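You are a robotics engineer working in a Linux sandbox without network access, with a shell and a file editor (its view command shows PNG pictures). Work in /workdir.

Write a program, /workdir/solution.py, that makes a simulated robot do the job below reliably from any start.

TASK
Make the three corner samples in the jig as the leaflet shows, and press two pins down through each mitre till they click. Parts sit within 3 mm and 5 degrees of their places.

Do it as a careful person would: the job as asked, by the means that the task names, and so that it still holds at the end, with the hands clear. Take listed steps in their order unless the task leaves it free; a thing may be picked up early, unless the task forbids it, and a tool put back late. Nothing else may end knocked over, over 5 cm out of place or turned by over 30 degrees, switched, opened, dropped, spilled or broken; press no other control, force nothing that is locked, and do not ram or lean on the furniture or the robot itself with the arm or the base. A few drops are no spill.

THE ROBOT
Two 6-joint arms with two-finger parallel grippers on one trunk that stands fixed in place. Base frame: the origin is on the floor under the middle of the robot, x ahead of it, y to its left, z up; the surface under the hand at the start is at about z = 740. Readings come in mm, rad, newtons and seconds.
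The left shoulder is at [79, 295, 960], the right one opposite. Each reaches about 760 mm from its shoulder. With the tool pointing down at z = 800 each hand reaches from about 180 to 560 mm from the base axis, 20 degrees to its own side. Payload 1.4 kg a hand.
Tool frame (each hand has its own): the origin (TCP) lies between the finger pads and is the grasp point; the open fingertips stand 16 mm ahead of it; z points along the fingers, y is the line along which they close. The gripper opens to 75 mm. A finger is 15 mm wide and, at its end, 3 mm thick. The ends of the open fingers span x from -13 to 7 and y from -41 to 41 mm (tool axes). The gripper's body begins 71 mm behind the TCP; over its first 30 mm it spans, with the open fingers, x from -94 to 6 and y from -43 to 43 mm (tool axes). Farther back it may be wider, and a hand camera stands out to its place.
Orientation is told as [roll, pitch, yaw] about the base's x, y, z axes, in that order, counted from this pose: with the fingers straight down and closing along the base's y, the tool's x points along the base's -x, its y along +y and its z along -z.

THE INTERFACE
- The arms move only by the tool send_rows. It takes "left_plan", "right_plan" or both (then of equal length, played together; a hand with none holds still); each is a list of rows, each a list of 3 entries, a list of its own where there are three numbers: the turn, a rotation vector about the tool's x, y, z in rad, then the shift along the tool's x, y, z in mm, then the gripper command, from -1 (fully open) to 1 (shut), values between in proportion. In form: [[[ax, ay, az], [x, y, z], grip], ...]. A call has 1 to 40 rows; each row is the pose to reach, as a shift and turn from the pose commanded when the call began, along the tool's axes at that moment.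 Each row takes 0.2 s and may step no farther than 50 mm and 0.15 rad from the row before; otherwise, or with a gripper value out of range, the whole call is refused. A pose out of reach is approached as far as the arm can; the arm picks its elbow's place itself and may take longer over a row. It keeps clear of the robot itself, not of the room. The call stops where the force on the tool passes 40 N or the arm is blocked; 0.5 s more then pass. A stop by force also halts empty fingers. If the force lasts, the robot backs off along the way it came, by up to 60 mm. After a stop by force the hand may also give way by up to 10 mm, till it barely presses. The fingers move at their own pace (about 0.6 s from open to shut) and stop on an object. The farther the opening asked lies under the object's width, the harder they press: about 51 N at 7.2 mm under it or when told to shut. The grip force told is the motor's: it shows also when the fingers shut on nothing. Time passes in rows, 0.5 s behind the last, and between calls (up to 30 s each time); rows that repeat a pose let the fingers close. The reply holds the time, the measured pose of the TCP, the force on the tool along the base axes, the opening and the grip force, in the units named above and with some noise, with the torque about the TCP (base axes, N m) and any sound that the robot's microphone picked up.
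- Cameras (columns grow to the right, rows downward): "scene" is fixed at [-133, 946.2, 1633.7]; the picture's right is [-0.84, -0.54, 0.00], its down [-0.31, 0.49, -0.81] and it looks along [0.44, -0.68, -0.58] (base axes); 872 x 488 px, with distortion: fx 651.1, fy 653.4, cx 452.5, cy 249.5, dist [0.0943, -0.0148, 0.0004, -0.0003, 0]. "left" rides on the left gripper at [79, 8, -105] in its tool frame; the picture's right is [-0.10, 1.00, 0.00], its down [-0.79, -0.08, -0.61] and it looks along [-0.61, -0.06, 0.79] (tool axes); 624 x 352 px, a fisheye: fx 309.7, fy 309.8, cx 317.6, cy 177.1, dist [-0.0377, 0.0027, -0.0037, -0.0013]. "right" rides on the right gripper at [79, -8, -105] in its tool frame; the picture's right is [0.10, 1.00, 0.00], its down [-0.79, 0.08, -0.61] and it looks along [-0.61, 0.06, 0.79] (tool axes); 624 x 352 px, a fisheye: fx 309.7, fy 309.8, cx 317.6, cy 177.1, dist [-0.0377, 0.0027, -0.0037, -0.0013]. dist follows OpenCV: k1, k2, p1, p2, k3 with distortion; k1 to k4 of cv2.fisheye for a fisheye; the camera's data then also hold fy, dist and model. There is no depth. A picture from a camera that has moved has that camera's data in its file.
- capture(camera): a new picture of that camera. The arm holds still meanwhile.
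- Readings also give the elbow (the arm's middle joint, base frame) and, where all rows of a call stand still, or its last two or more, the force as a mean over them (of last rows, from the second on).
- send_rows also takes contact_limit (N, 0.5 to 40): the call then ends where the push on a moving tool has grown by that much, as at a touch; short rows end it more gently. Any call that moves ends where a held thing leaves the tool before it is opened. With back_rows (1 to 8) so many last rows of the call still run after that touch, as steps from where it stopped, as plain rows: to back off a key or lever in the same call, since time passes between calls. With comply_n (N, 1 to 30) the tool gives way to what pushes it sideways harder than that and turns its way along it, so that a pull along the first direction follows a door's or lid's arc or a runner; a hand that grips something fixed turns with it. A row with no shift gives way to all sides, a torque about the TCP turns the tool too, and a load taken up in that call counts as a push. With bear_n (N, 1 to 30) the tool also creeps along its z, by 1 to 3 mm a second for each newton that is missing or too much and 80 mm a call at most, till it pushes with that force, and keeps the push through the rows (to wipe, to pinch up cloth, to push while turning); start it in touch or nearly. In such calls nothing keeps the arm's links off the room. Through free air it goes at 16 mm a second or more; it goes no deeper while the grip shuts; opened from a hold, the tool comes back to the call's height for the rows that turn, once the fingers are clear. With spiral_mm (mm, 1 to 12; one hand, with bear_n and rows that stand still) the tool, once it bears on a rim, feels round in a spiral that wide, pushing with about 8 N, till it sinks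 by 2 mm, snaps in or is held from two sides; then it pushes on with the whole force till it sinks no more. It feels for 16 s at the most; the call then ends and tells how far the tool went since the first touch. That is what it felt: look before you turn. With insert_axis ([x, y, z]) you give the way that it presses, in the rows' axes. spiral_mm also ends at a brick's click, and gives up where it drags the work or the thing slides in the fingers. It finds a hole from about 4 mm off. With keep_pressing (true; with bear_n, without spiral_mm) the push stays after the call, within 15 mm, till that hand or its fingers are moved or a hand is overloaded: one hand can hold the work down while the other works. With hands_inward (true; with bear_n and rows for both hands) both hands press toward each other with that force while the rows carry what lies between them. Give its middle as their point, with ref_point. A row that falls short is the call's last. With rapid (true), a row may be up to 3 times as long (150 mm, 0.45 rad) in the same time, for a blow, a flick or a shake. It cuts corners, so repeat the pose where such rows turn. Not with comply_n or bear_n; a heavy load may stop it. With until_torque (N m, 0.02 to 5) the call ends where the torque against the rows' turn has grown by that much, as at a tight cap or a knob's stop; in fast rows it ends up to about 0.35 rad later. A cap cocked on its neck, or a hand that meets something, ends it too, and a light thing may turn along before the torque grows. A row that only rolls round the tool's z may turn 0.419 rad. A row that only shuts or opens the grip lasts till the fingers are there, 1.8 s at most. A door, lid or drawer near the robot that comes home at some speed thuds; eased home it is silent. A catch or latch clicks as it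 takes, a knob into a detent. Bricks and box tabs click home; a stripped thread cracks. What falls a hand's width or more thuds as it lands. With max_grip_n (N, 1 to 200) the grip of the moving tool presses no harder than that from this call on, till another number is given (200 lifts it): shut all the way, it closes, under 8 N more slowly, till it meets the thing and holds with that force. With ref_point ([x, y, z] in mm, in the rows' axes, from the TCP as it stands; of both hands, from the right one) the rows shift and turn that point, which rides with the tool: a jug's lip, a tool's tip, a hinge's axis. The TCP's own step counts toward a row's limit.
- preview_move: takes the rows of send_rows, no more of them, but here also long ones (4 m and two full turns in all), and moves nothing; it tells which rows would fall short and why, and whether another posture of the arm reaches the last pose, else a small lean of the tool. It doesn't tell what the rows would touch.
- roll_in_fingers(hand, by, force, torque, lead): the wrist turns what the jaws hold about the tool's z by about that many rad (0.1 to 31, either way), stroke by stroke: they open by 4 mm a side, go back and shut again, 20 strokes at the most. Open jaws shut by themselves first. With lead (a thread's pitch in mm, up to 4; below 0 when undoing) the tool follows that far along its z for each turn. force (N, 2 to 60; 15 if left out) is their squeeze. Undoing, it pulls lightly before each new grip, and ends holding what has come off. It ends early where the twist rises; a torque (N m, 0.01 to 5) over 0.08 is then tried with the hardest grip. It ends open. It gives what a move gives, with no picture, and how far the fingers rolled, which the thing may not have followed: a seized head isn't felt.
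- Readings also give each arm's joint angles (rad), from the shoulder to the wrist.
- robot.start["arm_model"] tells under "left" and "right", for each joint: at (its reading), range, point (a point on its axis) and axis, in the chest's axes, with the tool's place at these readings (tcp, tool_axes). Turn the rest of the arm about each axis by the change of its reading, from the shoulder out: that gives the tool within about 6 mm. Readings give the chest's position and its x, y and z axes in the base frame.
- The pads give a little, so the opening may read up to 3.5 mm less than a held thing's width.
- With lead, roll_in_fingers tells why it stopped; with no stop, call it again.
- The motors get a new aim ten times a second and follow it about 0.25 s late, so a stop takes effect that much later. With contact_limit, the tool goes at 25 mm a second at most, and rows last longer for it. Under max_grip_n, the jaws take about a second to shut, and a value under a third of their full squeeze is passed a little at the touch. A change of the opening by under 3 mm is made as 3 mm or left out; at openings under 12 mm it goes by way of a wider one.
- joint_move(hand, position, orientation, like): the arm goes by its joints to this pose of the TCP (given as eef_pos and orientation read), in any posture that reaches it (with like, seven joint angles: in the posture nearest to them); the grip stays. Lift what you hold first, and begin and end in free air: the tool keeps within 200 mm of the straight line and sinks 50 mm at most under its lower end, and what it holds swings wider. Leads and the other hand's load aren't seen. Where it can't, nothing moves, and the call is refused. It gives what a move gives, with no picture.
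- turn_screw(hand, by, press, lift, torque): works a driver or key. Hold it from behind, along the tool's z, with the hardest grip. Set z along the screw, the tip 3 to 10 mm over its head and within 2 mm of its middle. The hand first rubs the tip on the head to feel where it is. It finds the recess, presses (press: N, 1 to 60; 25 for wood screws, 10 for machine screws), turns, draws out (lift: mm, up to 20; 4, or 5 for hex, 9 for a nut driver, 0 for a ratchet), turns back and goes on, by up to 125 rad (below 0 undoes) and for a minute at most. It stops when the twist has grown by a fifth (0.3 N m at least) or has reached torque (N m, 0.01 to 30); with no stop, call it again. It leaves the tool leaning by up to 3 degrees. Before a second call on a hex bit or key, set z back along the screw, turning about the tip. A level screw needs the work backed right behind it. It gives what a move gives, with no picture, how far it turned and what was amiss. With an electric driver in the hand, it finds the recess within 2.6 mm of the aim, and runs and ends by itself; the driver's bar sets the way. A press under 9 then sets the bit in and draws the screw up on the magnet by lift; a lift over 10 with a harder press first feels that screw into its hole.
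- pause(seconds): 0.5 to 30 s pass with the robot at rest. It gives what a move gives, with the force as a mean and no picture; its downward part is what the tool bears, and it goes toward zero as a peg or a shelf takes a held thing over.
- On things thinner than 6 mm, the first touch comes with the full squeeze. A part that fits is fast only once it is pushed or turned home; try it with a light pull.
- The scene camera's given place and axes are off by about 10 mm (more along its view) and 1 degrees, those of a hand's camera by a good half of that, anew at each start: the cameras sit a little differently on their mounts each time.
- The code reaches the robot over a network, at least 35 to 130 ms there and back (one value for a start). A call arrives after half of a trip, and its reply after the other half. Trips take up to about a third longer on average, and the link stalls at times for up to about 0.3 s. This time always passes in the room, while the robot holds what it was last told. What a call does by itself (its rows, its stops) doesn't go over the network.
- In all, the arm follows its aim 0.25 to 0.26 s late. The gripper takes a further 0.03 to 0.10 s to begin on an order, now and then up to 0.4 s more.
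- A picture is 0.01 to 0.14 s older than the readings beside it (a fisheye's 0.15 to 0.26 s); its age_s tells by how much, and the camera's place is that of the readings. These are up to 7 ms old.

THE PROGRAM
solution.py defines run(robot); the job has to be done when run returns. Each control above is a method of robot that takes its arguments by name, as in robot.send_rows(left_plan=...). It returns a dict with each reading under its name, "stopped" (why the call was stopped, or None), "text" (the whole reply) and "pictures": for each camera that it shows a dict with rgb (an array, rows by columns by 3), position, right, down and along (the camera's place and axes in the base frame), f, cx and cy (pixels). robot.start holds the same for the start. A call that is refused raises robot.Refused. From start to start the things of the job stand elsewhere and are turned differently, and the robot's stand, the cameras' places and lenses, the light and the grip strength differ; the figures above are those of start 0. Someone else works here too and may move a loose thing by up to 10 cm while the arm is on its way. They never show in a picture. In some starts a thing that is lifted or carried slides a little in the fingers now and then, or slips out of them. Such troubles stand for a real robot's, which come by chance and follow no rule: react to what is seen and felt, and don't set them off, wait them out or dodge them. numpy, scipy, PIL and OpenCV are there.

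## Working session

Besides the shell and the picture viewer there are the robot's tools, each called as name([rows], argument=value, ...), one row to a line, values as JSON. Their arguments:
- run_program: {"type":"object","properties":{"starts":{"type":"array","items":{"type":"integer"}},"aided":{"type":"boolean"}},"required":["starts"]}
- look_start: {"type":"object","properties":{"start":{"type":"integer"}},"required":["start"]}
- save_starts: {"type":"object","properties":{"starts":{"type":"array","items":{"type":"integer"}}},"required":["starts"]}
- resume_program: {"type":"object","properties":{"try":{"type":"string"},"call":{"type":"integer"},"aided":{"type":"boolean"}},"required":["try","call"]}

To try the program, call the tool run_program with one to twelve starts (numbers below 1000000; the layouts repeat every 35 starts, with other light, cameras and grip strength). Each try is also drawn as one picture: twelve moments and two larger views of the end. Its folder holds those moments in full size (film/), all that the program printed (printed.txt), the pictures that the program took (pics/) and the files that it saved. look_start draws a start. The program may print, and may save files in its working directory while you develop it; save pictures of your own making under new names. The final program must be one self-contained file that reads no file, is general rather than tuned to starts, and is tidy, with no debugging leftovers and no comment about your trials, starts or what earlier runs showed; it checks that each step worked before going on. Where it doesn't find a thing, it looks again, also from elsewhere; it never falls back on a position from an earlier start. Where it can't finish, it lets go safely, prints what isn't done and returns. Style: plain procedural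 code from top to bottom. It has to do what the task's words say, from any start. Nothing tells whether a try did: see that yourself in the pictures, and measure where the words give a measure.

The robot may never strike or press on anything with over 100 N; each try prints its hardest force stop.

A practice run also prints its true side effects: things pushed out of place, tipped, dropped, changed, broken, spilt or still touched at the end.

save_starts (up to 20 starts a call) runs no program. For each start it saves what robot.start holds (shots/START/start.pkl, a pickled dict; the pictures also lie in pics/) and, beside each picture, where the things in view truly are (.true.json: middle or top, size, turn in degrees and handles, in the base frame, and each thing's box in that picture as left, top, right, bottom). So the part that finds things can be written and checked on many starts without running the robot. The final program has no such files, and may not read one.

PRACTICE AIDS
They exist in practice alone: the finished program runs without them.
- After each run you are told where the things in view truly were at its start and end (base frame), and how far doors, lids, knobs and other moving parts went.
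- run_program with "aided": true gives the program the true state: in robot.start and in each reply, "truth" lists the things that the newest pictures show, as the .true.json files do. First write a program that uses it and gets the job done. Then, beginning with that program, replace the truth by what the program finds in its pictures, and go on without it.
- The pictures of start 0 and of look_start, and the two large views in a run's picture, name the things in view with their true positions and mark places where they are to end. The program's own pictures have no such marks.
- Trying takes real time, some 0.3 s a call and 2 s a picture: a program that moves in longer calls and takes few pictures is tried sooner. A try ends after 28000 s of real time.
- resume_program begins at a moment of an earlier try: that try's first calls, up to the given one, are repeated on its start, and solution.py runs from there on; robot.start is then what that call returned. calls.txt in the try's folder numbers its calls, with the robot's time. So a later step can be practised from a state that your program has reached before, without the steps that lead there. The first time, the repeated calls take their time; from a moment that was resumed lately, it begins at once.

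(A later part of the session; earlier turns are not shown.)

```bash
cd /workdir && wc -l src/*.py && cat src/h_pins.py
```

```text
   167 src/a_geom.py
   209 src/b_vision.py
   105 src/c_models.py
   366 src/d_arm.py
   368 src/e_plan.py
   334 src/f_find.py
   306 src/g_legs.py
   379 src/h_pins.py
   374 src/i_loose.py
    34 src/j_run.py
  2642 total


# ---------------------------------------------------------------- seeing the pins

def summit(scores):
    """The place of the highest score, to a fraction of a cell, and that score."""
    i, j = np.array(np.unravel_index(scores[1:-1, 1:-1].argmax(), np.array(scores.shape) - 2)) + 1
    trios = scores[i - 1:i + 2, j], scores[i, j - 1:j + 2]
    return np.array([i, j]) + [np.clip((a - c) / min(a - 2 * b + c, -1e-6) / 2, -0.5, 0.5) for a, b, c in trios], scores[i, j]


def tip_scores(picture, centre, along):
    """How well a thin bar that runs along a direction ends at each half pixel about centre."""
    v, u = np.meshgrid(np.arange(-24, 24.1, 0.5), np.arange(-18, 18.1, 0.5), indexing='ij')
    uv = centre + v[..., None] * along + u[..., None] * [along[1], -along[0]]
    patch = sample(picture['soft'], uv)
    stands_out = norm((patch - median_filter(patch, (1, 23, 1))) @ (np.eye(3) * 2 - 1 / 3))
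    material = cast(seen_from(picture['pose'], world_items()) + picture['own'], pixel_rays(picture, uv.reshape(-1, 2)))[2]
    seen = cv2.erode((material == MATERIAL['blue']).reshape(u.shape).astype(np.uint8), np.ones((5, 13), np.uint8)) * 1.0
    v, u = np.meshgrid(np.arange(-9, 9.1, 0.5), np.arange(-4.5, 4.6, 0.5), indexing='ij')
    bar, flanks = np.exp(-(u / 1.5) ** 2), (np.abs(u) > 2.4) * 1.0
    end, shaft, beyond, beside = [correlate(stands_out * seen, w) / (correlate(seen, w) + 0.1 * w.sum()) for w in (
        bar * (v < 0) * (v > -3.1), bar * (v < 0), bar * (v > 0) * (v < 3.1), flanks * (v < 3))]
    scores = np.minimum(end, 1.3 * shaft) - beyond + 0.5 * (np.minimum(shaft, 1.3 * end) - 2 * beside)
    return (scores * cv2.erode(seen, np.ones((9, 1), np.uint8)))[20:-20, 18:-18]


def take_clue(pin, end, normals, point):
    """Takes in that an end of a held pin lies on planes through a point. The longer a normal, the surer its plane."""
    def misfit(ends):
        return np.r_[pin['clues'] @ np.r_[ends, -1], 10 * (norm(ends[3:] - ends[:3]) - PIN_LENGTH)]

    pin['clues'] = np.vstack([pin['clues'], np.c_[normals * (end == 'head'), normals * (end == 'tip'), normals @ point]])
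    pin['head'], pin['tip'] = least_squares(misfit, np.r_[pin['head'], pin['tip']]).x.reshape(2, 3)


def doubt_pin(pin, along, head, tip):
    """From now on a held pin's place is known only this well: along it, and across it at its head and at its tip."""
    shank, pin['clues'] = unit(pin['tip'] - pin['head']), np.zeros((0, 7))
    axes = np.array([shank, np.cross(shank, (0, 1, 0)), (0, 1, 0)])
    take_clue(pin, 'head', axes / [[along], [head], [0.05]], pin['head'])
    take_clue(pin, 'tip', axes[1:] / tip, pin['tip'])
    pin['shifted'] = along > 1


def across_sight(hand, point):
    """Two directions square to the camera's line of sight to a point of the tool, the first one along the pads."""
    ray = unit(point - S[hand]['mount'][:3, 3])
    down = unit(np.cross((0, 1, 0), ray))
    return np.array([down, np.cross(ray, down)])


def see_head(hand, pin, picture):
    """Measures the held pin's head, where it ends the sliver of the board's blue that shows between the fingers."""
    def blue_at(points):
        return sample(picture['soft'], project(picture, apply(view, points))) @ (-1, 0, 1)

    view = inv(S[hand]['mount'])
    slit = pin['head'] + np.arange(-12, 7.1, 0.25)[:, None] * across_sight(hand, pin['head'])[0]
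    blue = blue_at(slit[:, None] + grid([0], np.arange(-1, 1.1, 0.25), [0])).mean(1)
    blue /= max(np.median(blue_at(grid([-2, 0, 2, 4], [-6, -4, 4, 6], [28.0, 32.0]))), 10)
    behind = cast(seen_from(picture['pose'], world_items()), unit(apply(view, slit)))[2] == MATERIAL['blue']
    drop = np.convolve(blue, np.sign(np.arange(-6, 7)) / 6, 'same') * (np.convolve(behind, np.ones(17), 'same') == 17)
    note('    head', DEV['n'], drop.argmax() / 4 - 12, '%.2f' % drop.max())
    if drop.max() > 0.15:
        rim = slit[drop.argmax()]
        down = across_sight(hand, rim)[:1]
        take_clue(pin, 'head', down / 0.25, rim + 2 * down[0] * norm(np.cross(down[0], unit(pin['tip'] - pin['head']))))


def see_tip(hand, pin, picture):
    """Measures the held pin's tip against the blue of the board. Tells whether it was seen."""
    view, shank = inv(S[hand]['mount']), unit(pin['tip'] - pin['head'])
    end = apply(view, pin['tip'] - shank)  # the very point is too thin to show
    centre = project(picture, end)
    along = unit(centre - project(picture, apply(view, pin['head'])))
    place, score = summit(tip_scores(picture, centre, along))
    note('    tip', DEV['n'], place / 2 - [14, 9], '%.0f' % score)
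    if score > 16:
        pixel = centre + (place / 2 - [14, 9]) @ [along, [along[1], -along[0]]]
        tip = apply(inv(view), pixel_rays(picture, pixel[None])[0] * norm(end)) + shank
        take_clue(pin, 'tip', across_sight(hand, tip) / 0.2, tip)
    return score > 16


def see_hole(picture, name, pin):
    """Measures a hole in a sample's top, unless the hand or the pin hides it."""
    view, hole = inv(picture['pose']), S['holes'][name]
    shank = project(picture, apply(view @ picture['tool'], np.linspace(pin['head'], pin['tip'], 20)))
    hidden = cast(picture['own'], unit(apply(view, hole + grid([-2.5, 2.5], [-2.5, 2.5], [0]))))[1].max() >= 0
    if hidden or norm(shank - project(picture, apply(view, hole))).min() < 6.5:
        return
    patch = sample(picture['soft'], project(picture, apply(view, hole + grid(*[np.arange(-4, 4.1, 0.25)] * 2, [0]))))
    odd = (norm(patch - np.median(patch, 0)) / norm(np.median(patch, 0))).reshape(33, 33)
    place, strength = summit((cv2.GaussianBlur(odd, (0, 0), 2.5) - cv2.GaussianBlur(odd, (0, 0), 7))[8:-8, 8:-8])
    if strength > 0.06 and np.abs(place - 8).max() < 7.4:
        S['holes'][name] = hole + np.r_[place * 0.25 - 2, 0] * min(strength / 0.2, 0.85)
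    note('    hole', DEV['n'], place * 0.25 - 2, '%.2f' % strength, (S['holes'][name] - [JIG_X, STATION_Y[name[0]] + HOLES_Y[name[1]], 0])[:2])


# ---------------------------------------------------------------- handling the pins

HEAD_IN_HAND = np.array([1.5, 0.0, 11.5])
SHOULDER = np.eye(6)[1]
PIN_SEARCH = [(0, 0), (0, 0), (-1.3, 0), (1.3, 0), (0, 1.2), (0, -1.2), (0, 0), (-2.4, 0), (-1.2, 1.2), (-1.2, -1.2),
              (1.2, 1.2), (1.2, -1.2), (2.4, 0), (0, 0)]
PRESS_SEARCH = [-1.2, -2.2, -0.2, -1.2, -3.2, 0.8, -1.7, -0.7, -2.7, 1.8]
CORRIDOR_X = -16.0  # midway between the strip and the jig
INSPECT_X = -118.0  # in front of the strip, where the pin mirrors the table and not the board


def pin_yaw(world, hand, head, pitch, heights):
    """The least cost, and its yaw, for a pitched tool that has a pin's head at these heights over a place."""
    towards, best = head - apply(inv(S['board']), (60, 300 * SIDE[hand], 0)), (np.inf, 0.0)
    for turn in (0, 0.3, -0.3, 0.6, -0.6, 1.0, -1.0):
        yaw = np.arctan2(towards[1], towards[0]) + turn
        T = tool_pose(head, yaw, pitch) @ shift(-HEAD_IN_HAND)
        way = [joints_for(hand, shift(height * UP) @ T) for height in heights]
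        if any(q is None for q in way):
            continue
        cost = 0.3 * turn ** 2 + 0.3 * yaw ** 2 + max(map(posture_cost, way))
        if cost < best[0] and clearance(world, hand_solids(shift(min(heights) * UP) @ T, 12)) > 0.5:
            best = cost, yaw
    return best


def plan_pin(k, name):
    """The hand and its pitch for a pin and a hole, with its yaw at each of them. None if no hand reaches both."""
    world, least, plan = obstacles(), np.inf, None
    for pitch in np.arange(0, 1.01, 0.1):
        lean_cost = 4 * pitch ** 2 + 20 * max(pitch - 0.6, 0) ** 2
        for hand in HANDS if lean_cost < least else ():
            cost, yaw = pin_yaw(world, hand, S['holes'][name] + PIN_LENGTH * UP, pitch, (-14, 16))
            pick_cost, pick_yaw = pin_yaw(world, hand, S['pins'][k], pitch, (0, 30))
            if lean_cost + cost + 0.4 * pick_cost < least:
                least, plan = lean_cost + cost + 0.4 * pick_cost, (hand, pitch, pick_yaw, yaw)
    return plan


def holds_pin(hand):
    return 1.0 < S[hand]['gap'] < 5


def take_pin(hand, top, yaw, pitch, tries):
    """Draws up a standing pin by its head, gripping so much lower at each try. Gives it in the tool's frame, or None."""
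    T = tool_pose(top, yaw, pitch) @ shift(-HEAD_IN_HAND)
    for lower in tries:
        S[hand]['opening'] = 14.0
        move_to(hand, shift(30 * UP) @ T)
        look(hand)
        slide_to(hand, T)
        for _ in range(2):
            settle(hand, shift(-lower * UP) @ T, HEAD_IN_HAND, (0.8, 0.8, 0.02), 6)
            tool = look(hand)['tool']
        head, tip = apply(inv(tool), [top, top - PIN_LENGTH * UP]) * [1, 0, 1]
        set_gap(hand, 0.0)
        if not holds_pin(hand):
            set_gap(hand, 14.0)
        slide_to(hand, shift(22 * UP) @ T, 5)
        note('  take', top[1].round(), 'gap', S[hand]['gap'], apply(inv(tool), top))
        if holds_pin(hand):
            pin = {'head': head, 'tip': tip}
            doubt_pin(pin, 0.4, 0.8, 1.4)
            return pin
    return None


def inspect_pin(hand, pin, y, yaw):
    """Holds the pin before the board's blue and measures both its ends. Tells whether its tip showed."""
    middle, world = (pin['head'] + pin['tip']) / 2, obstacles()
    for pitch, aside in ((0.15, 30), (0, 0), (-0.12, 60), (0.3, 70), (-0.25, 20)):
        R = tool_pose(UP, yaw, pitch)[:3, :3]
        ray = R @ unit(middle - S[hand]['mount'][:3, 3])
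        T = pose(R, (INSPECT_X, y + aside * SIDE[hand], 0) - 60 * ray) @ shift(-middle)
        if holds_pin(hand) and clearance(world, hand_solids(T, 3), 14) == 14 and move_to(hand, T):
            picture = look(hand)
            see_head(hand, pin, picture)
            if holds_pin(hand) and see_tip(hand, pin, picture):
                return True
    return False


def head_room(pin, R):
    """How high the held pin's head stays over the fingertips, with the tool turned to R."""
    return ((pin['head'] - grid([-5.9, 6.5], [0], [16.5])) @ R[2]).max()


def upright_turn(hand, pin, name, yaw, pitch):
    """The tool's turn that stands the held pin upright over its hole, as nearly as the arm allows."""
    x, y, z = unit(pin['tip'] - pin['head'])
    for part in (1, 0.7, 0.35, 0):
        roll = np.clip(y, -0.05, 0.05) - np.arcsin(y)
        R = rot_z(yaw) @ rot_x(part * roll) @ rot_y(-pitch - part * np.clip(np.arctan2(x, z) - pitch, -0.35, 0.35)) @ DOWN
        if all(joints_for(hand, pose(R, S['holes'][name] + height * UP) @ shift(-pin['head'])) is not None for height in (7, 41)):
            break
    return R


def shoulder_fall(hand, point):
    """The way that a point of the tool rises with the shoulder, for each mm of height, and the mm that it sinks per rad."""
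    rate = board_jacobian(hand, point)[:3, 1]
    return rate / rate[2], -rate[2]


def aim_over(hand, point, R, target):
    """Holds a point of the tool where the shoulder alone will bring it down on a place, which target tells from each
    picture. Gives its height over that place, or None."""
    for attempt in range(10):
        picture = look(hand)
        goal, place, slope = target(picture), apply(picture['tool'], point), shoulder_fall(hand, point)[0]
        if goal is None:
            break
        miss = goal + 4.5 * slope - place
        across = (miss - slope * miss[2])[:2]
        if norm(across) < 0.4 + 0.08 * attempt and abs(miss[2]) < 2.5:
            note('   aimed', attempt, DEV['n'], across, pin_truth(DEV['hole']))
            return place[2] - goal[2]
        settle(hand, pose(R, apply(tool_now(hand), point) + miss) @ shift(-point), point, (0.35, 1.8, 0.06), 5, slope)
        rest(hand)
    note('   aimed X', DEV['n'], [0, 0])
    return None


def dip(hand, point, depth):
    """Lowers a point of the tool softly, by the shoulder alone."""
    start = S[hand]['q'] + friction_lead(hand, SHOULDER)
    parts = np.linspace(0, depth, int(depth / 1.5) + 2)
    send(hand, [start + SHOULDER * part / shoulder_fall(hand, point)[1] for part in parts])


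def seen_over(hand, point, name):
    """Where a point of the pushing tool is seen, counted from a hole."""
    return apply(look(hand, True)['tool'], point) - S['holes'][name]


def land(hand, point, name, height):
    """Lowers a point of the tool from a height over a hole till it rests or is well in. Gives where it is seen then."""
    for _ in range(3):
        dip(hand, point, 4 + np.clip(height, 0, 9))
        place = seen_over(hand, point, name)
        note('   dip', DEV['n'], place, S[hand]['force'], pin_truth(name))
        if place[2] < -4 or place[2] > height - 0.8:
            break
        height = place[2]
    return place


def lift_pin(hand, pin, on_top):
    """Lifts the held pin off a sample. The deeper it has been led, the more it may have shifted in the fingers;
    if it has rested on the sample's top, that tells how far its tip stands out."""
    tool = look(hand, True)['tool']
    depth = SAMPLE_TOP - apply(tool, pin['tip'])[2]
    doubt_pin(pin, *np.minimum(np.array([0.3, 0.7, 1.5]) + abs(depth) * np.array([0.5, 0.3, 1.5]), (4, 2.5, 12)))
    if on_top or abs(depth) < 1.3:
        take_clue(pin, 'tip', tool[2:3, :3] / 0.35, pin['tip'] + depth * tool[2, :3])
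        pin['shifted'] = False
    ease(hand)
    slide_to(hand, shift((max(depth, 0) + 10) * UP) @ tool_now(hand), 3)


def feel_tip(hand, pin, name, R):
    """Sets the held pin's tip softly on the flat of a sample's top, beside the holes."""
    spot, height = np.array([JIG_X, STATION_Y[name[0]] + 24, SAMPLE_TOP + 2]), np.inf
    move_to(hand, pose(R, spot + 16 * UP) @ shift(-pin['tip']))
    aim_over(hand, pin['tip'], R, lambda picture: spot)
    for _ in range(8):
        dip(hand, pin['tip'], 4.5)
        before, height = height, seen_over(hand, pin['tip'], name)[2]
        note('   feel', DEV['n'], apply(DEV['T'], pin['tip']) - spot + 2 * UP, held_truth(pin))
        if height < -7 or before - height < 0.8 and height < 4:
            break
    lift_pin(hand, pin, True)


def sink_pin(hand, pin, name, R):
    """Leads the pin on with a light push, swaying it ever wider where it catches. Tells whether it went halfway down."""
    T, height = pose(R, S['holes'][name]) @ shift(-pin['head']), seen_over(hand, pin['head'], name)[2]
    halfway = max(13.5, head_room(pin, R) + 2)
    for turn in range(24):
        if height < halfway or height > 20.5 and turn > 3 or not holds_pin(hand):
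            break
        circle = [rot_z(2.1 * (turn + part)) @ (min(0.3 + 0.4 * turn, 6.5), 0, height - 2) for part in (0.5, 1)]
        follow(hand, [joints_toward(hand, shift(place) @ T) for place in circle],
               leading(hand, pin['head'], -(1 if height > 20.5 else 2.5) * UP))
        height = seen_over(hand, pin['head'], name)[2]
        note('   sink', turn, apply(DEV['T'], pin['head']) - S['holes'][name], S[hand]['force'], pin_truth(name))
    return height < halfway


def pin_is_guided(hand, pin, name, R):
    """Urges the held pin to both sides. One in its hole holds the hand there; one that has folded aside lets it go."""
    ease(hand)
    T, places = pose(R, S['holes'][name] + seen_over(hand, pin['head'], name)[2] * UP) @ shift(-pin['head']), []
    for aside in (5, -5):
        follow(hand, [joints_toward(hand, shift(0.5 * UP) @ T @ shift((0, aside, 0)))] * 2)
        places.append(seen_over(hand, pin['head'], name))
    note('   guided %.1f' % norm((places[0] - places[1])[:2]), places[1], pin_truth(name))
    settle(hand, T, pin['head'], (0.6, 2, 0.05), 4)
    return norm((places[0] - places[1])[:2]) < 5.5


def enter_hole(hand, pin, name, R, aside):
    """Brings the held pin halfway down its hole. Tells whether it got there; if not, it is lifted out again."""
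    def target(picture):
        see_hole(picture, name, pin)
        return S['holes'][name] + aside if holds_pin(hand) else None

    move_to(hand, pose(R, S['holes'][name] + 16 * UP) @ shift(-pin['tip']))
    height = aim_over(hand, pin['tip'], R, target)
    if height is None:
        slide_to(hand, shift(10 * UP) @ tool_now(hand), 3)
        return False
    note('   held', held_truth(pin))
    if land(hand, pin['tip'], name, height)[2] < -1.3 and sink_pin(hand, pin, name, R) and pin_is_guided(hand, pin, name, R):
        return True
    lift_pin(hand, pin, False)
    return False


def push_down(hand, point, name, lowest, most):
    """Pushes harder and harder with a point of the tool, till it clicks or is as low as it can get. Gives its height."""
    arm, lead, start = S[hand], leading(hand, point, -UP), tool_now(hand)
    q, top = joints_toward(hand, shift(-2 * UP) @ start), apply(start, point)[2] - SAMPLE_TOP
    for force in range(4, most + 1, 4):
        went = send(hand, between(hand, arm['aim'], q + lead * force, 6) + [q + lead * force])
        height = seen_over(hand, point, name)[2]
        note('   push', force, apply(DEV['T'], point) - S['holes'][name], arm['force'], arm['gap'], pin_truth(name), extra())
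        if S['clicked'] or height < lowest or not went:
            break
    if went:
        send(hand, between(hand, arm['aim'], joints_toward(hand, shift((height - top) * UP) @ start), 20))
    ease(hand)
    return height


def press_pin(hand, name, height, R, aside):
    """Presses a pin that stands so high with the lowest edge of the shut fingertips, if that comes down over its head."""
    edge = np.array([np.clip(0.3 - 16 * R[2, 0], 0, 6), 0, 16])
    slide_to(hand, pose(R, S['holes'][name] + (height + 12) * UP) @ shift(-edge))
    set_gap(hand, 0.0)
    rest(hand)
    above = aim_over(hand, edge, R, lambda picture: S['holes'][name] + aside + height * UP)
    for _ in range(3 if above is not None else 0):
        dip(hand, edge, above + 2.5)
        place = seen_over(hand, edge, name)
        note('   dip', DEV['n'], place, S[hand]['force'], pin_truth(name))
        before, above = above, place[2] - height
        if above < 1 or before - above < 0.6:
            if norm((place - aside)[:2]) < 2.7:
                push_down(hand, edge, name, 0.6, 24)
            break
    ease(hand)


def drive_pin(hand, pin, name, R, yaw, pitch):
    """Pushes an entered pin down by its head as far as the fingers let it, and presses it home. Tells whether it clicked."""
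    least = head_room(pin, R)
    height = max(push_down(hand, pin['head'], name, least + 0.8, 16), least if holds_pin(hand) else 14) + 1
    note('   after', DEV['n'], height, pin_truth(name))
    set_gap(hand, 12.0)
    for aside in PRESS_SEARCH:
        slide_to(hand, shift(8 * UP) @ tool_now(hand))
        if S['clicked']:
            break
        press_pin(hand, name, height, tool_pose(UP, yaw, pitch)[:3, :3], rot_z(yaw) @ (aside, 0, 0))
        note('   pressed', DEV['n'], S['clicked'], pin_truth(name))
    slide_to(hand, shift(14 * UP) @ tool_now(hand))
    return S['clicked']


def lay_down_pin(hand, pin, y, yaw, pitch):
    """Lets go of a pin just over the board."""
    note('  LAY DOWN', pin['head'], pin['tip'])
    R = tool_pose(UP, yaw, pitch)[:3, :3]
    T = pose(R, (CORRIDOR_X, y, max((R @ (pin['head'] - pin['tip']))[2], head_room(pin, R)) + 1)) @ shift(-pin['head'])
    move_to(hand, shift(25 * UP) @ T)
    slide_to(hand, T)
    set_gap(hand, 14.0)
    slide_to(hand, shift(20 * UP) @ tool_now(hand))
```

```bash
cd /workdir && cat src/j_run.py && cat src/e_plan.py
```

```text
# ---------------------------------------------------------------- the job

def station_legs(colour):
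    return [leg for leg in S['legs'] if leg['colour'] == colour]


def do_job():
    """The leaflet's steps: the uprights, the lying legs, the outer pins and the inner pins."""
    survey()
    if S['board'][0, 3] > 555:
        draw_board_near()
    for kind in LEG_AXES:
        for colour in 2 * LEG_COLOURS:
            upright, lying = station_legs(colour)
            leg = upright if kind == 'upright' else lying
            if not leg['seated'] and (leg is upright or upright['seated']):
                seat_leg(leg)
    from_left = sorted(S['holes'], key=lambda name: -S['holes'][name][1])
    for name in S['holes']:
        if all(leg['seated'] for leg in station_legs(name[0])) and set_pin(from_left.index(name), name):
            S['pinned'].append(name)


def run(robot):
    begin(robot)
    do_job()
    for hand in HANDS:
        park(hand)
    undone = [f"the {leg['colour']} {leg['kind']} leg is not in the jig" for leg in S['legs'] if not leg['seated']]
    undone += [f"the {colour} sample's {('outer', 'inner')[k]} pin is not home" for colour, k in S['holes']
               if (colour, k) not in S['pinned']]
    print('Not done: ' + '; '.join(undone) + '.' if undone else 'All three samples are made and pinned.')


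# ---------------------------------------------------------------- keeping clear of things

def missing_legs():
    return [leg for leg in S['legs'] if leg['pose'] is None and all(S[hand]['holds'] is not leg for hand in HANDS)]


def solids_of(items):
    corners = np.vstack([apply(T, body['corners']) for body, T in items])
    return {'planes': np.vstack([body['planes'][:, np.arange(8) % body['planes'].shape[1]] @ inv(T) for body, T in items]),
            'low': corners.min(1), 'high': corners.max(1), 'frame': np.vstack([apply(T, body['frame']) for body, T in items])}


def obstacles(without=None):
    """All that stands in the room, in one set of solids."""
    items = [(S['board body'], EYE), (S['jig body'], S['jig']), (S['room body'], EYE), (S['leaflet body'], S['leaflet']),
             (S['shelf body'], inv(S['board']))]
    items += [(leg['body'], leg['pose']) for leg in S['legs'] if leg['pose'] is not None and leg is not without]
    items += [(S['pin body'], shift(top)) for top in S['pins'] if top is not None]
    return solids_of(items + [(S['unseen body'], EYE)] * S['seeking'])


def clearance(world, items, far=10.0):
    """The least distance between the items and the world's solids, up to far."""
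    least = far
    for body, T in items:
        points = apply(T, body['frame'])
        low, high = points.min(0) - far, points.max(0) + far
        near = ((world['high'] > low) & (world['low'] < high)).all(1)
        if near.any():
            others = world['frame'][world['frame'][:, 2] > low[2]]
            others = others[((others > low) & (others < high)).all(1)]
            least = min(least, depths(world['planes'][near], points).min(),
                        depths(body['planes'], apply(inv(T), others)).min(initial=far))
    return least


def hand_solids(T, gap):
    return hand_items(T, gap)[:2] + [(S['housing body'], T)]


def arm_clearance(world, hand, q):
    joints = apply(inv(S['board']), chain(hand, q)[1])
    return depths(world['planes'], np.vstack([np.linspace(joints[2], joints[3], 5), joints[4]])).min() - 50


def raised(hand, q, height):
    """Joint angles with the tool so much higher, and as much nearer as that takes."""
    T = forward(hand, q)
    inward = unit([60 - T[0, 3], 300 * SIDE[hand] - T[1, 3], 0])
    for pull in range(0, 200, 15):
        higher = inverse(hand, shift(height * UP + pull * inward) @ T)
        if joint_margins(higher).min() > 0.02:
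            return higher
    return q - [0, height / 450, 0, 0, 0, 0]


def route(hand, goal):
    """Joint angles from here to the goal, low but clear of all that is known."""
    arm, world = S[hand], obstacles()

    def room(q):
        T = tool_at(hand, q)
        held = [(arm['holds']['body'], T @ arm['grasp'])] if arm['holds'] else []
        return min(clearance(world, hand_solids(T, arm['gap']) + held, 30), arm_clearance(world, hand, q))

    ends = [(forward(hand, q)[:3, 3], room(q)) for q in (arm['q'], goal)]
    best = -np.inf, None
    for rise, fall in sorted(grid(*[[0, 40, 90, 160]] * 2).tolist(), key=sum):
        corners = [arm['q'], raised(hand, arm['q'], rise), raised(hand, goal, fall), goal]
        path = [q for a, b in zip(corners, corners[1:]) for q in between(hand, a, b, 22, 0.12)]
        spare = np.inf
        for q in path:
            place = forward(hand, q)[:3, 3]
            spare = min(spare, room(q) - min([28] + [0.7 * free - 1 + 0.12 * norm(place - end) for end, free in ends]))
            if spare < min(best[0], 0):
                break
        if spare > best[0]:
            best = spare, path
        if spare >= 0:
            break
    return best[1]


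# ---------------------------------------------------------------- choosing grasps

PAD = np.array([0.5, 0.0, 11.0])  # the point of the pads that is set on a leg
BACK_OFF = shift((0, 0, -45))
MOVE_COST = 3.0


def leg_grasps(kind):
    """Tool poses in a leg's frame, with the width that is gripped and a cost."""
    thick, wide, long = np.eye(3)[LEG_AXES[kind]]
    spots = [(thick, wide, w * wide + a * long, 17.8, 0.15 * (w > 5) + (a / 70) ** 2)
             for w in (10, 2) for a in range(-40, 31, 10) if a < 26 + w]
    spots += [(wide, thick, t * thick + a * long, 29.8, 0.3 + (a / 70) ** 2) for t in (-2, 2) for a in (-35, -20, -5, 10)]
    corners = S['leg body'][kind, 'red']['corners'].reshape(-1, 3)
    grasps = []
    for closing, other, spot, width, cost in spots:
        for angle in np.radians(np.arange(0, 360, 10)):
            z = np.cos(angle) * long + np.sin(angle) * other
            if ((corners - spot) @ z).min() > -56:
                for y in (closing, -closing):
                    R = np.column_stack([np.cross(y, z), y, z])
                    grasps.append((pose(R, spot - R @ PAD), width, cost))
    return dict(zip(('pose', 'width', 'cost'), map(np.array, zip(*grasps))))


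def posture_cost(q):
    """Grows as the arm stretches out, the wrist rolls aside or a joint nears its stop."""
    tight = np.maximum(0.35 - joint_margins(q), 0) / 0.25
    return (tight ** 2).sum(-1) + np.maximum(1.15 - q[..., 2], 0) ** 2 * 1.5 + 0.4 * (q[..., 4] - np.pi / 2) ** 2


def tools_at(place, grasps):
    """The tool's poses for grasps of a leg at a place; a skew turns each about its pads."""
    T = place['pose'] @ grasps
    pads = T[..., :3, :3] @ PAD + T[..., :3, 3]
    T[..., :3, :3] = place.get('skew', np.eye(3)) @ T[..., :3, :3]
    T[..., :3, 3] = pads - T[..., :3, :3] @ PAD
    return T


def rough_costs(place, grasps):
    """For each hand and grasp at a place: a cost by lean and posture, endless where it clearly cannot be had."""
    T = tools_at(place, grasps['pose'])
    costs = np.full((2, len(T)), np.inf, np.float32)
    lowest = (T[:, 2, :3] @ S['housing body']['corners'][:, :8].reshape(-1, 3).T).min(1) + T[:, 2, 3]
    tips = T[:, 2, 3] + 16 * T[:, 2, 2] - 6 * np.abs(T[:, 2, 0]) - np.abs(T[:, 2, 1]) * (grasps['width'] / 2 + 5)
    usable = np.nonzero((T[:, 2, 2] < 0.05) & (np.abs(T[:, 2, 1]) < 0.8) & (np.minimum(lowest, tips) > place['floor']))[0]
    lean = np.arccos(np.clip(-T[usable, 2, 2], -1, 1))
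    for k, hand in enumerate(HANDS):
        q = inverse(hand, S[hand]['stand'] @ T[usable])
        cost = place['cost'] + grasps['cost'][usable] + 0.7 * lean ** 2 + posture_cost(q) + 0.25
        costs[k, usable] = np.where(joint_margins(q).min(1) > -0.05, cost, np.inf)
    return costs.ravel()


def has_failed(T):
    """Tells whether the job has already gone wrong with the tool at about this pose."""
    return any(norm(offset(T, other) / np.repeat([6, 0.12], 3)) < 1 for other in S['failed'])


def true_cost(world, place, hand, T, width, least=1.0):
    """What posture and nearness to things add at this tool pose; endless if the tool cannot come, grip and go."""
    way = [joints_for(hand, shift(step) @ T) for step in place['way']] + [joints_for(hand, T @ BACK_OFF)]
    q = joints_for(hand, T)
    if q is None or any(other is None for other in way) or arm_clearance(world, hand, q) < 0:
        return np.inf
    opening = width + place['spread']
    poses = [(T @ shift((0, 0, -back)), opening) for back in (0, 15, 30, 45)] + [(T, width)]
    free = 10.0
    for tool, gap in poses + [(shift(step) @ T, width) for step in place['way']]:
        free = min(free, clearance(world, hand_solids(tool, gap)))
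        if free < least:
            return np.inf
    posture = max(map(posture_cost, way + [q])) - posture_cost(inverse(hand, S[hand]['stand'] @ T))
    return posture + (max(7 - free, 0) / 5) ** 2 + 2 * has_failed(T)


def seat_places(leg):
    """Ways to leave a leg in its seat. An upright slides down the rest of its pocket by itself. Where the arm is too
    short to hold a lying leg level, that is set askew on the near edge of its channel and tipped in."""
    if leg['kind'] == 'upright':
        return [{'pose': shift(lift * UP) @ seat(leg), 'cost': 0.05 * (lift - 20), 'spread': 9, 'floor': POCKET_RIM,
                 'way': [(0, 3, 52 - lift), (-40, 8, 58 - lift)], 'seat': True} for lift in (20, 26, 31)]
    places = []
    for tilt, extra in grid(np.radians([0, 3, 5.5, 8, 11, 14, 17, 20, 24, 28]), [0, 2]):
        x = -min(12 * tilt, 1.7) * (tilt > 0.06)
        lift = extra if x == 0 else min(5 - 1.04 * x, 40 * tilt) + extra / 2
        places.append({'pose': seat(leg) @ pose(rot_y(-tilt), (x, 0, lift)), 'spread': 9, 'tilt': tilt, 'floor': CHANNEL_RIM,
                       'cost': 12 * tilt + 70 * max(tilt - 0.15, 0) + 0.2 * extra, 'seat': True,
                       'way': [(0, 1.5, 21 - lift), (-30, 1.5, 27 - lift)]})
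    return places


def start_place(leg):
    lift = 50 if leg['kind'] == 'upright' and norm((leg['pose'] - seat(leg))[:2, 3]) < 10 else 25
    return {'pose': leg['pose'], 'cost': 0.0, 'spread': 14, 'floor': -9, 'way': [(0, 0, lift)]}


def odd_start(leg, world, itself, hand, seed, width, change):
    """A start with the seed grasp changed by: two shifts and a turn between the pads, two skews and a spread.

    Its room tells by how many mm the hand can come, grip and go, counting nearness to a joint's stop as a lack of it.
    """
    grasp = seed @ shift((change[0], 0, change[1])) @ turned_about(PAD, (0, change[2], 0))
    skew = (leg['pose'] @ grasp)[:3, :3] @ (change[3], 0, change[4])
    place = dict(start_place(leg), skew=rot_vec(skew), spread=change[5], hand=hand, grasp=grasp, width=width)
    T, (t, w, a) = tools_at(place, grasp), apply(grasp, PAD)[LEG_AXES[leg['kind']]]
    x, _, z = apply(inv(T) @ leg['pose'], grid([-0.5], [-15], np.arange(-48, 19, 2))[:, LEG_AXES[leg['kind']]]).T
    on_lip = np.min([16 - z, 6.5 - x, 0.76 * x + 0.65 * (16 - z) + 4.5], 0).max()
    on_lip -= 5.5 if grasp[0, 2] > 0.2 else 1  # a pad that comes from the front has to get well past the bevel
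    inside = min(a + 44, 30 + w - a, 12 - w, w + 2) if width < 20 else min(a + 44, 14 - a, 5 - abs(t), on_lip)
    way = np.array([joints_toward(hand, tool) for tool in (T, T @ BACK_OFF, shift(place['way'][0]) @ T)])
    room = min(3, 40 * joint_margins(way).min() - 1.6, arm_clearance(world, hand, way[0]) + 10, 3 + 2 * inside, 3 + 40 * (0.6 - norm(skew)))
    for back in (0, 12, 26, 45):
        solids = hand_solids(T @ shift((0, 0, -back)), width + place['spread'])
        room = min(room, clearance(world, solids, 3), clearance(itself, solids, 5) - 2)
    room = min(room, clearance(world, hand_solids(shift(place['way'][0]) @ T, width), 3))
    room -= 5 * has_failed(T)
    return dict(place, room=room, cost=2 + 10 * skew @ skew + 2 * (3 - room) + posture_cost(way[0]))


def odd_starts(leg, world, attempt):
    """Starts for a leg that no ordinary grasp reaches. Jaws that come askew straighten it as they shut."""
    grasps, itself, random = S['grasps'][leg['kind']], solids_of([(leg['body'], leg['pose'])]), np.random.default_rng(attempt)
    seeds = []
    for skew in np.vstack([(0, 0), random.uniform(-0.5, 0.5, (60, 2))]):
        turns = Rotation.from_rotvec((leg['pose'] @ grasps['pose'])[:, :3, :3] @ (skew[0], 0, skew[1])).as_matrix()
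        costs = rough_costs(dict(start_place(leg), skew=turns, floor=-14), grasps)
        for column in np.nonzero(np.isfinite(costs))[0]:
            seeds.append((costs[column] + 8 * skew @ skew + random.exponential(4), *divmod(column, len(turns)), skew))
    brood = []
    for _, k, g, skew in sorted(seeds, key=lambda seed: seed[0])[:400]:
        seed, change = (HANDS[k], grasps['pose'][g], grasps['width'][g]), np.r_[0, 0, 0, skew, 10 + 25 * norm(skew)]
        brood.append((odd_start(leg, world, itself, *seed, change), seed, change))
    starts = []
    for start, seed, change in sorted(brood, key=lambda member: member[0]['cost'])[:6]:
        for spread in np.geomspace(1, 0.2, 120):
            changed = change + spread * random.normal(size=6) * [3, 3, 0.08, 0.08, 0.08, 4] * (random.random(6) < 0.5)
            other = odd_start(leg, world, itself, *seed, changed)
            if other['cost'] < start['cost']:
                start, change = other, changed
        starts.append(start)
    note('  odd', len(seeds), [(s['hand'][0], s['width'], round(s['room'], 1), round(norm(vec_of(s['skew'])), 2), round(s['spread'])) for s in starts])
    return [start for start in starts if start['room'] > -0.5 - 0.4 * attempt]


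def resting_places(leg, world, R):
    """Free places on the board where the leg can be set down to be gripped anew: on its square end, or as it lies."""
    standing = np.eye(3) if leg['kind'] == 'upright' else rot_x(np.pi / 2)
    up = max([way * np.eye(3)[k] for k in LEG_AXES[leg['kind']][:2] for way in (1, -1)], key=lambda side: R[2] @ side)
    level = rot_vec(unit(np.cross(R @ up, UP)) * np.arccos(np.clip(R[2] @ up, -1, 1))) @ R
    places = []
    for R in [standing] + [level] * int(R[2] @ up > 0.5):
        height = -(leg['body']['frame'] @ R[2]).min()
        for x, y in np.vstack([grid([-120], np.arange(-240, 241, 60)), grid([-30, 50], [-245, 240])]):
            for yaw in np.radians(np.arange(0, 360, 30)):
                T = pose(rot_z(yaw) @ R, (x, y, height))
                if clearance(world, [(leg['body'], shift((0, 0, 8)) @ T)], 8) > 7:
                    places.append({'pose': T, 'cost': 0.0, 'spread': 14, 'floor': 0, 'way': [(0, 0, 25)]})
    return places


def cheapest_moves(costs, starts, goals):
    """The cheapest chain of (place, grasp, next place) from the first rows of costs to the next ones, by way of the rest."""
    ahead = np.full(len(costs), np.inf, np.float32)
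    ahead[starts:starts + goals] = 0
    layers = []
    for _ in range(1 if len(costs) == starts + goals else 4):
        carry = costs + ahead[:, None]
        total = costs + carry.min(0) + MOVE_COST
        layers.append((carry, total))
        ahead = total.min(1)
        first = ahead[:starts].copy()
        ahead[:starts], ahead[starts:starts + goals] = np.inf, 0
        if first.min() < MOVE_COST * (len(layers) + 1) + 2:
            break
    place, moves = first.argmin(), []
    for carry, total in layers[::-1]:
        if not starts <= place < starts + goals:
            grasp = total[place].argmin()
            moves.append((place, grasp, carry[:, grasp].argmin()))
            place = moves[-1][2]
    return first.min(), moves


def plan_from(leg, world, starts, rests):
    """The first of the cheapest moves from one of the starts to the seat, by way of the rests. None if none get there."""
    seats, odd = seat_places(leg), [start for start in starts if 'grasp' in start]
    grasps = S['grasps'][leg['kind']]
    grasps = {'pose': np.array([start['grasp'] for start in odd] + list(grasps['pose'])),
              'width': np.r_[[start['width'] for start in odd], grasps['width']], 'cost': np.r_[[0] * len(odd), grasps['cost']]}
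    places, count = starts + seats + rests, len(grasps['cost'])
    costs = np.array([rough_costs(place, grasps) for place in places])
    for k, start in enumerate(odd):
        costs[k] = np.where(np.arange(2 * count) == HANDS.index(start['hand']) * count + k, start['cost'], np.inf)
    columns = np.nonzero(np.isfinite(costs).sum(0) > 1)[0]
    costs, checked = costs[:, columns], set()
    while len(columns):
        total, moves = cheapest_moves(costs, len(starts), len(seats))
        unchecked = {(place, column) for a, column, b in moves for place in (a, b) if place >= len(odd)} - checked
        if total == np.inf:
            break
        if not unchecked:
            k, g = divmod(columns[moves[0][1]], count)
            return {'hand': HANDS[k], 'grasp': grasps['pose'][g], 'width': grasps['width'][g], 'from': places[moves[0][0]],
                    'to': places[moves[0][2]], 'cost': total, 'moves': len(moves)}
        for place, column in unchecked:
            k, g = divmod(columns[column], count)
            T = tools_at(places[place], grasps['pose'][g])
            costs[place, column] += true_cost(world, places[place], HANDS[k], T, grasps['width'][g]) - 0.25
        checked |= unchecked
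    return None


def plan_move(leg):
    """The next move that brings the leg toward its seat: hand, grasp, width, from where and to where. None if none does."""
    world = obstacles(leg)
    move = plan_from(leg, world, [start_place(leg)], [])
    if move and move['cost'] < 2 * MOVE_COST + 2.5:
        return move
    rests = resting_places(leg, world, leg['pose'][:3, :3])
    move = plan_from(leg, world, [start_place(leg)], rests)
    for attempt in range(4):
        starts = [] if move else odd_starts(leg, world, attempt)
        move = plan_from(leg, world, starts, rests) if starts else move
    return move


def destination(hand, wanted):
    """The wanted place if the leg, as it now sits in the fingers, can be put there; else the best other one, if any."""
    arm, leg, world = S[hand], S[hand]['holds'], obstacles()
    grasp = {'pose': inv(arm['grasp'])[None], 'width': np.array([arm['width']]), 'cost': np.zeros(1)}

    def cost(place):
        return true_cost(world, place, hand, place['pose'] @ grasp['pose'][0], arm['width'], -1.5)

    if wanted and cost(wanted) < np.inf:
        return wanted
    note('  other destination')
    places = seat_places(leg) * bool(wanted and 'seat' in wanted)
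    places += [dict(place, cost=20.0) for place in resting_places(leg, world, (tool_now(hand) @ arm['grasp'])[:3, :3])]
    rough = [rough_costs(place, grasp)[HANDS.index(hand)] for place in places]
    return next((places[k] for k in np.argsort(rough) if rough[k] < np.inf and cost(places[k]) < np.inf), None)


# ---------------------------------------------------------------- getting about

def travel(hand, q):
    """Goes to joint angles on a way that is clear of things. After a stop, the arm first regains its bearings."""
    arm = S[hand]
    if arm['stopped']:
        follow(hand, between(hand, arm['q'], raised(hand, arm['q'], 60), 20))
        rest(hand)
    went = follow(hand, route(hand, q))
    rest(hand)
    return went


def move_to(hand, T):
    q = joints_for(hand, T)
    return q is not None and travel(hand, q)


def slide_to(hand, T, step=10.0):
    path = line(hand, T, step)
    return path is not None and follow(hand, path)


def rise(hand):
    """Takes the hand up over the highest leg, while one is sought and might stand anywhere."""
    low = 150 - tool_now(hand)[2, 3]
    if low > 15 and S['seeking']:
        follow(hand, between(hand, S[hand]['q'], raised(hand, S[hand]['q'], low), 20))


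def parked(hand):
    return inverse(hand, tool_pose((250, 430 * SIDE[hand], 1020), 0.5 * SIDE[hand]))


def park(hand):
    if np.abs(parked(hand) - S[hand]['q']).max() > 0.1:
        rise(hand)
        travel(hand, parked(hand))
```

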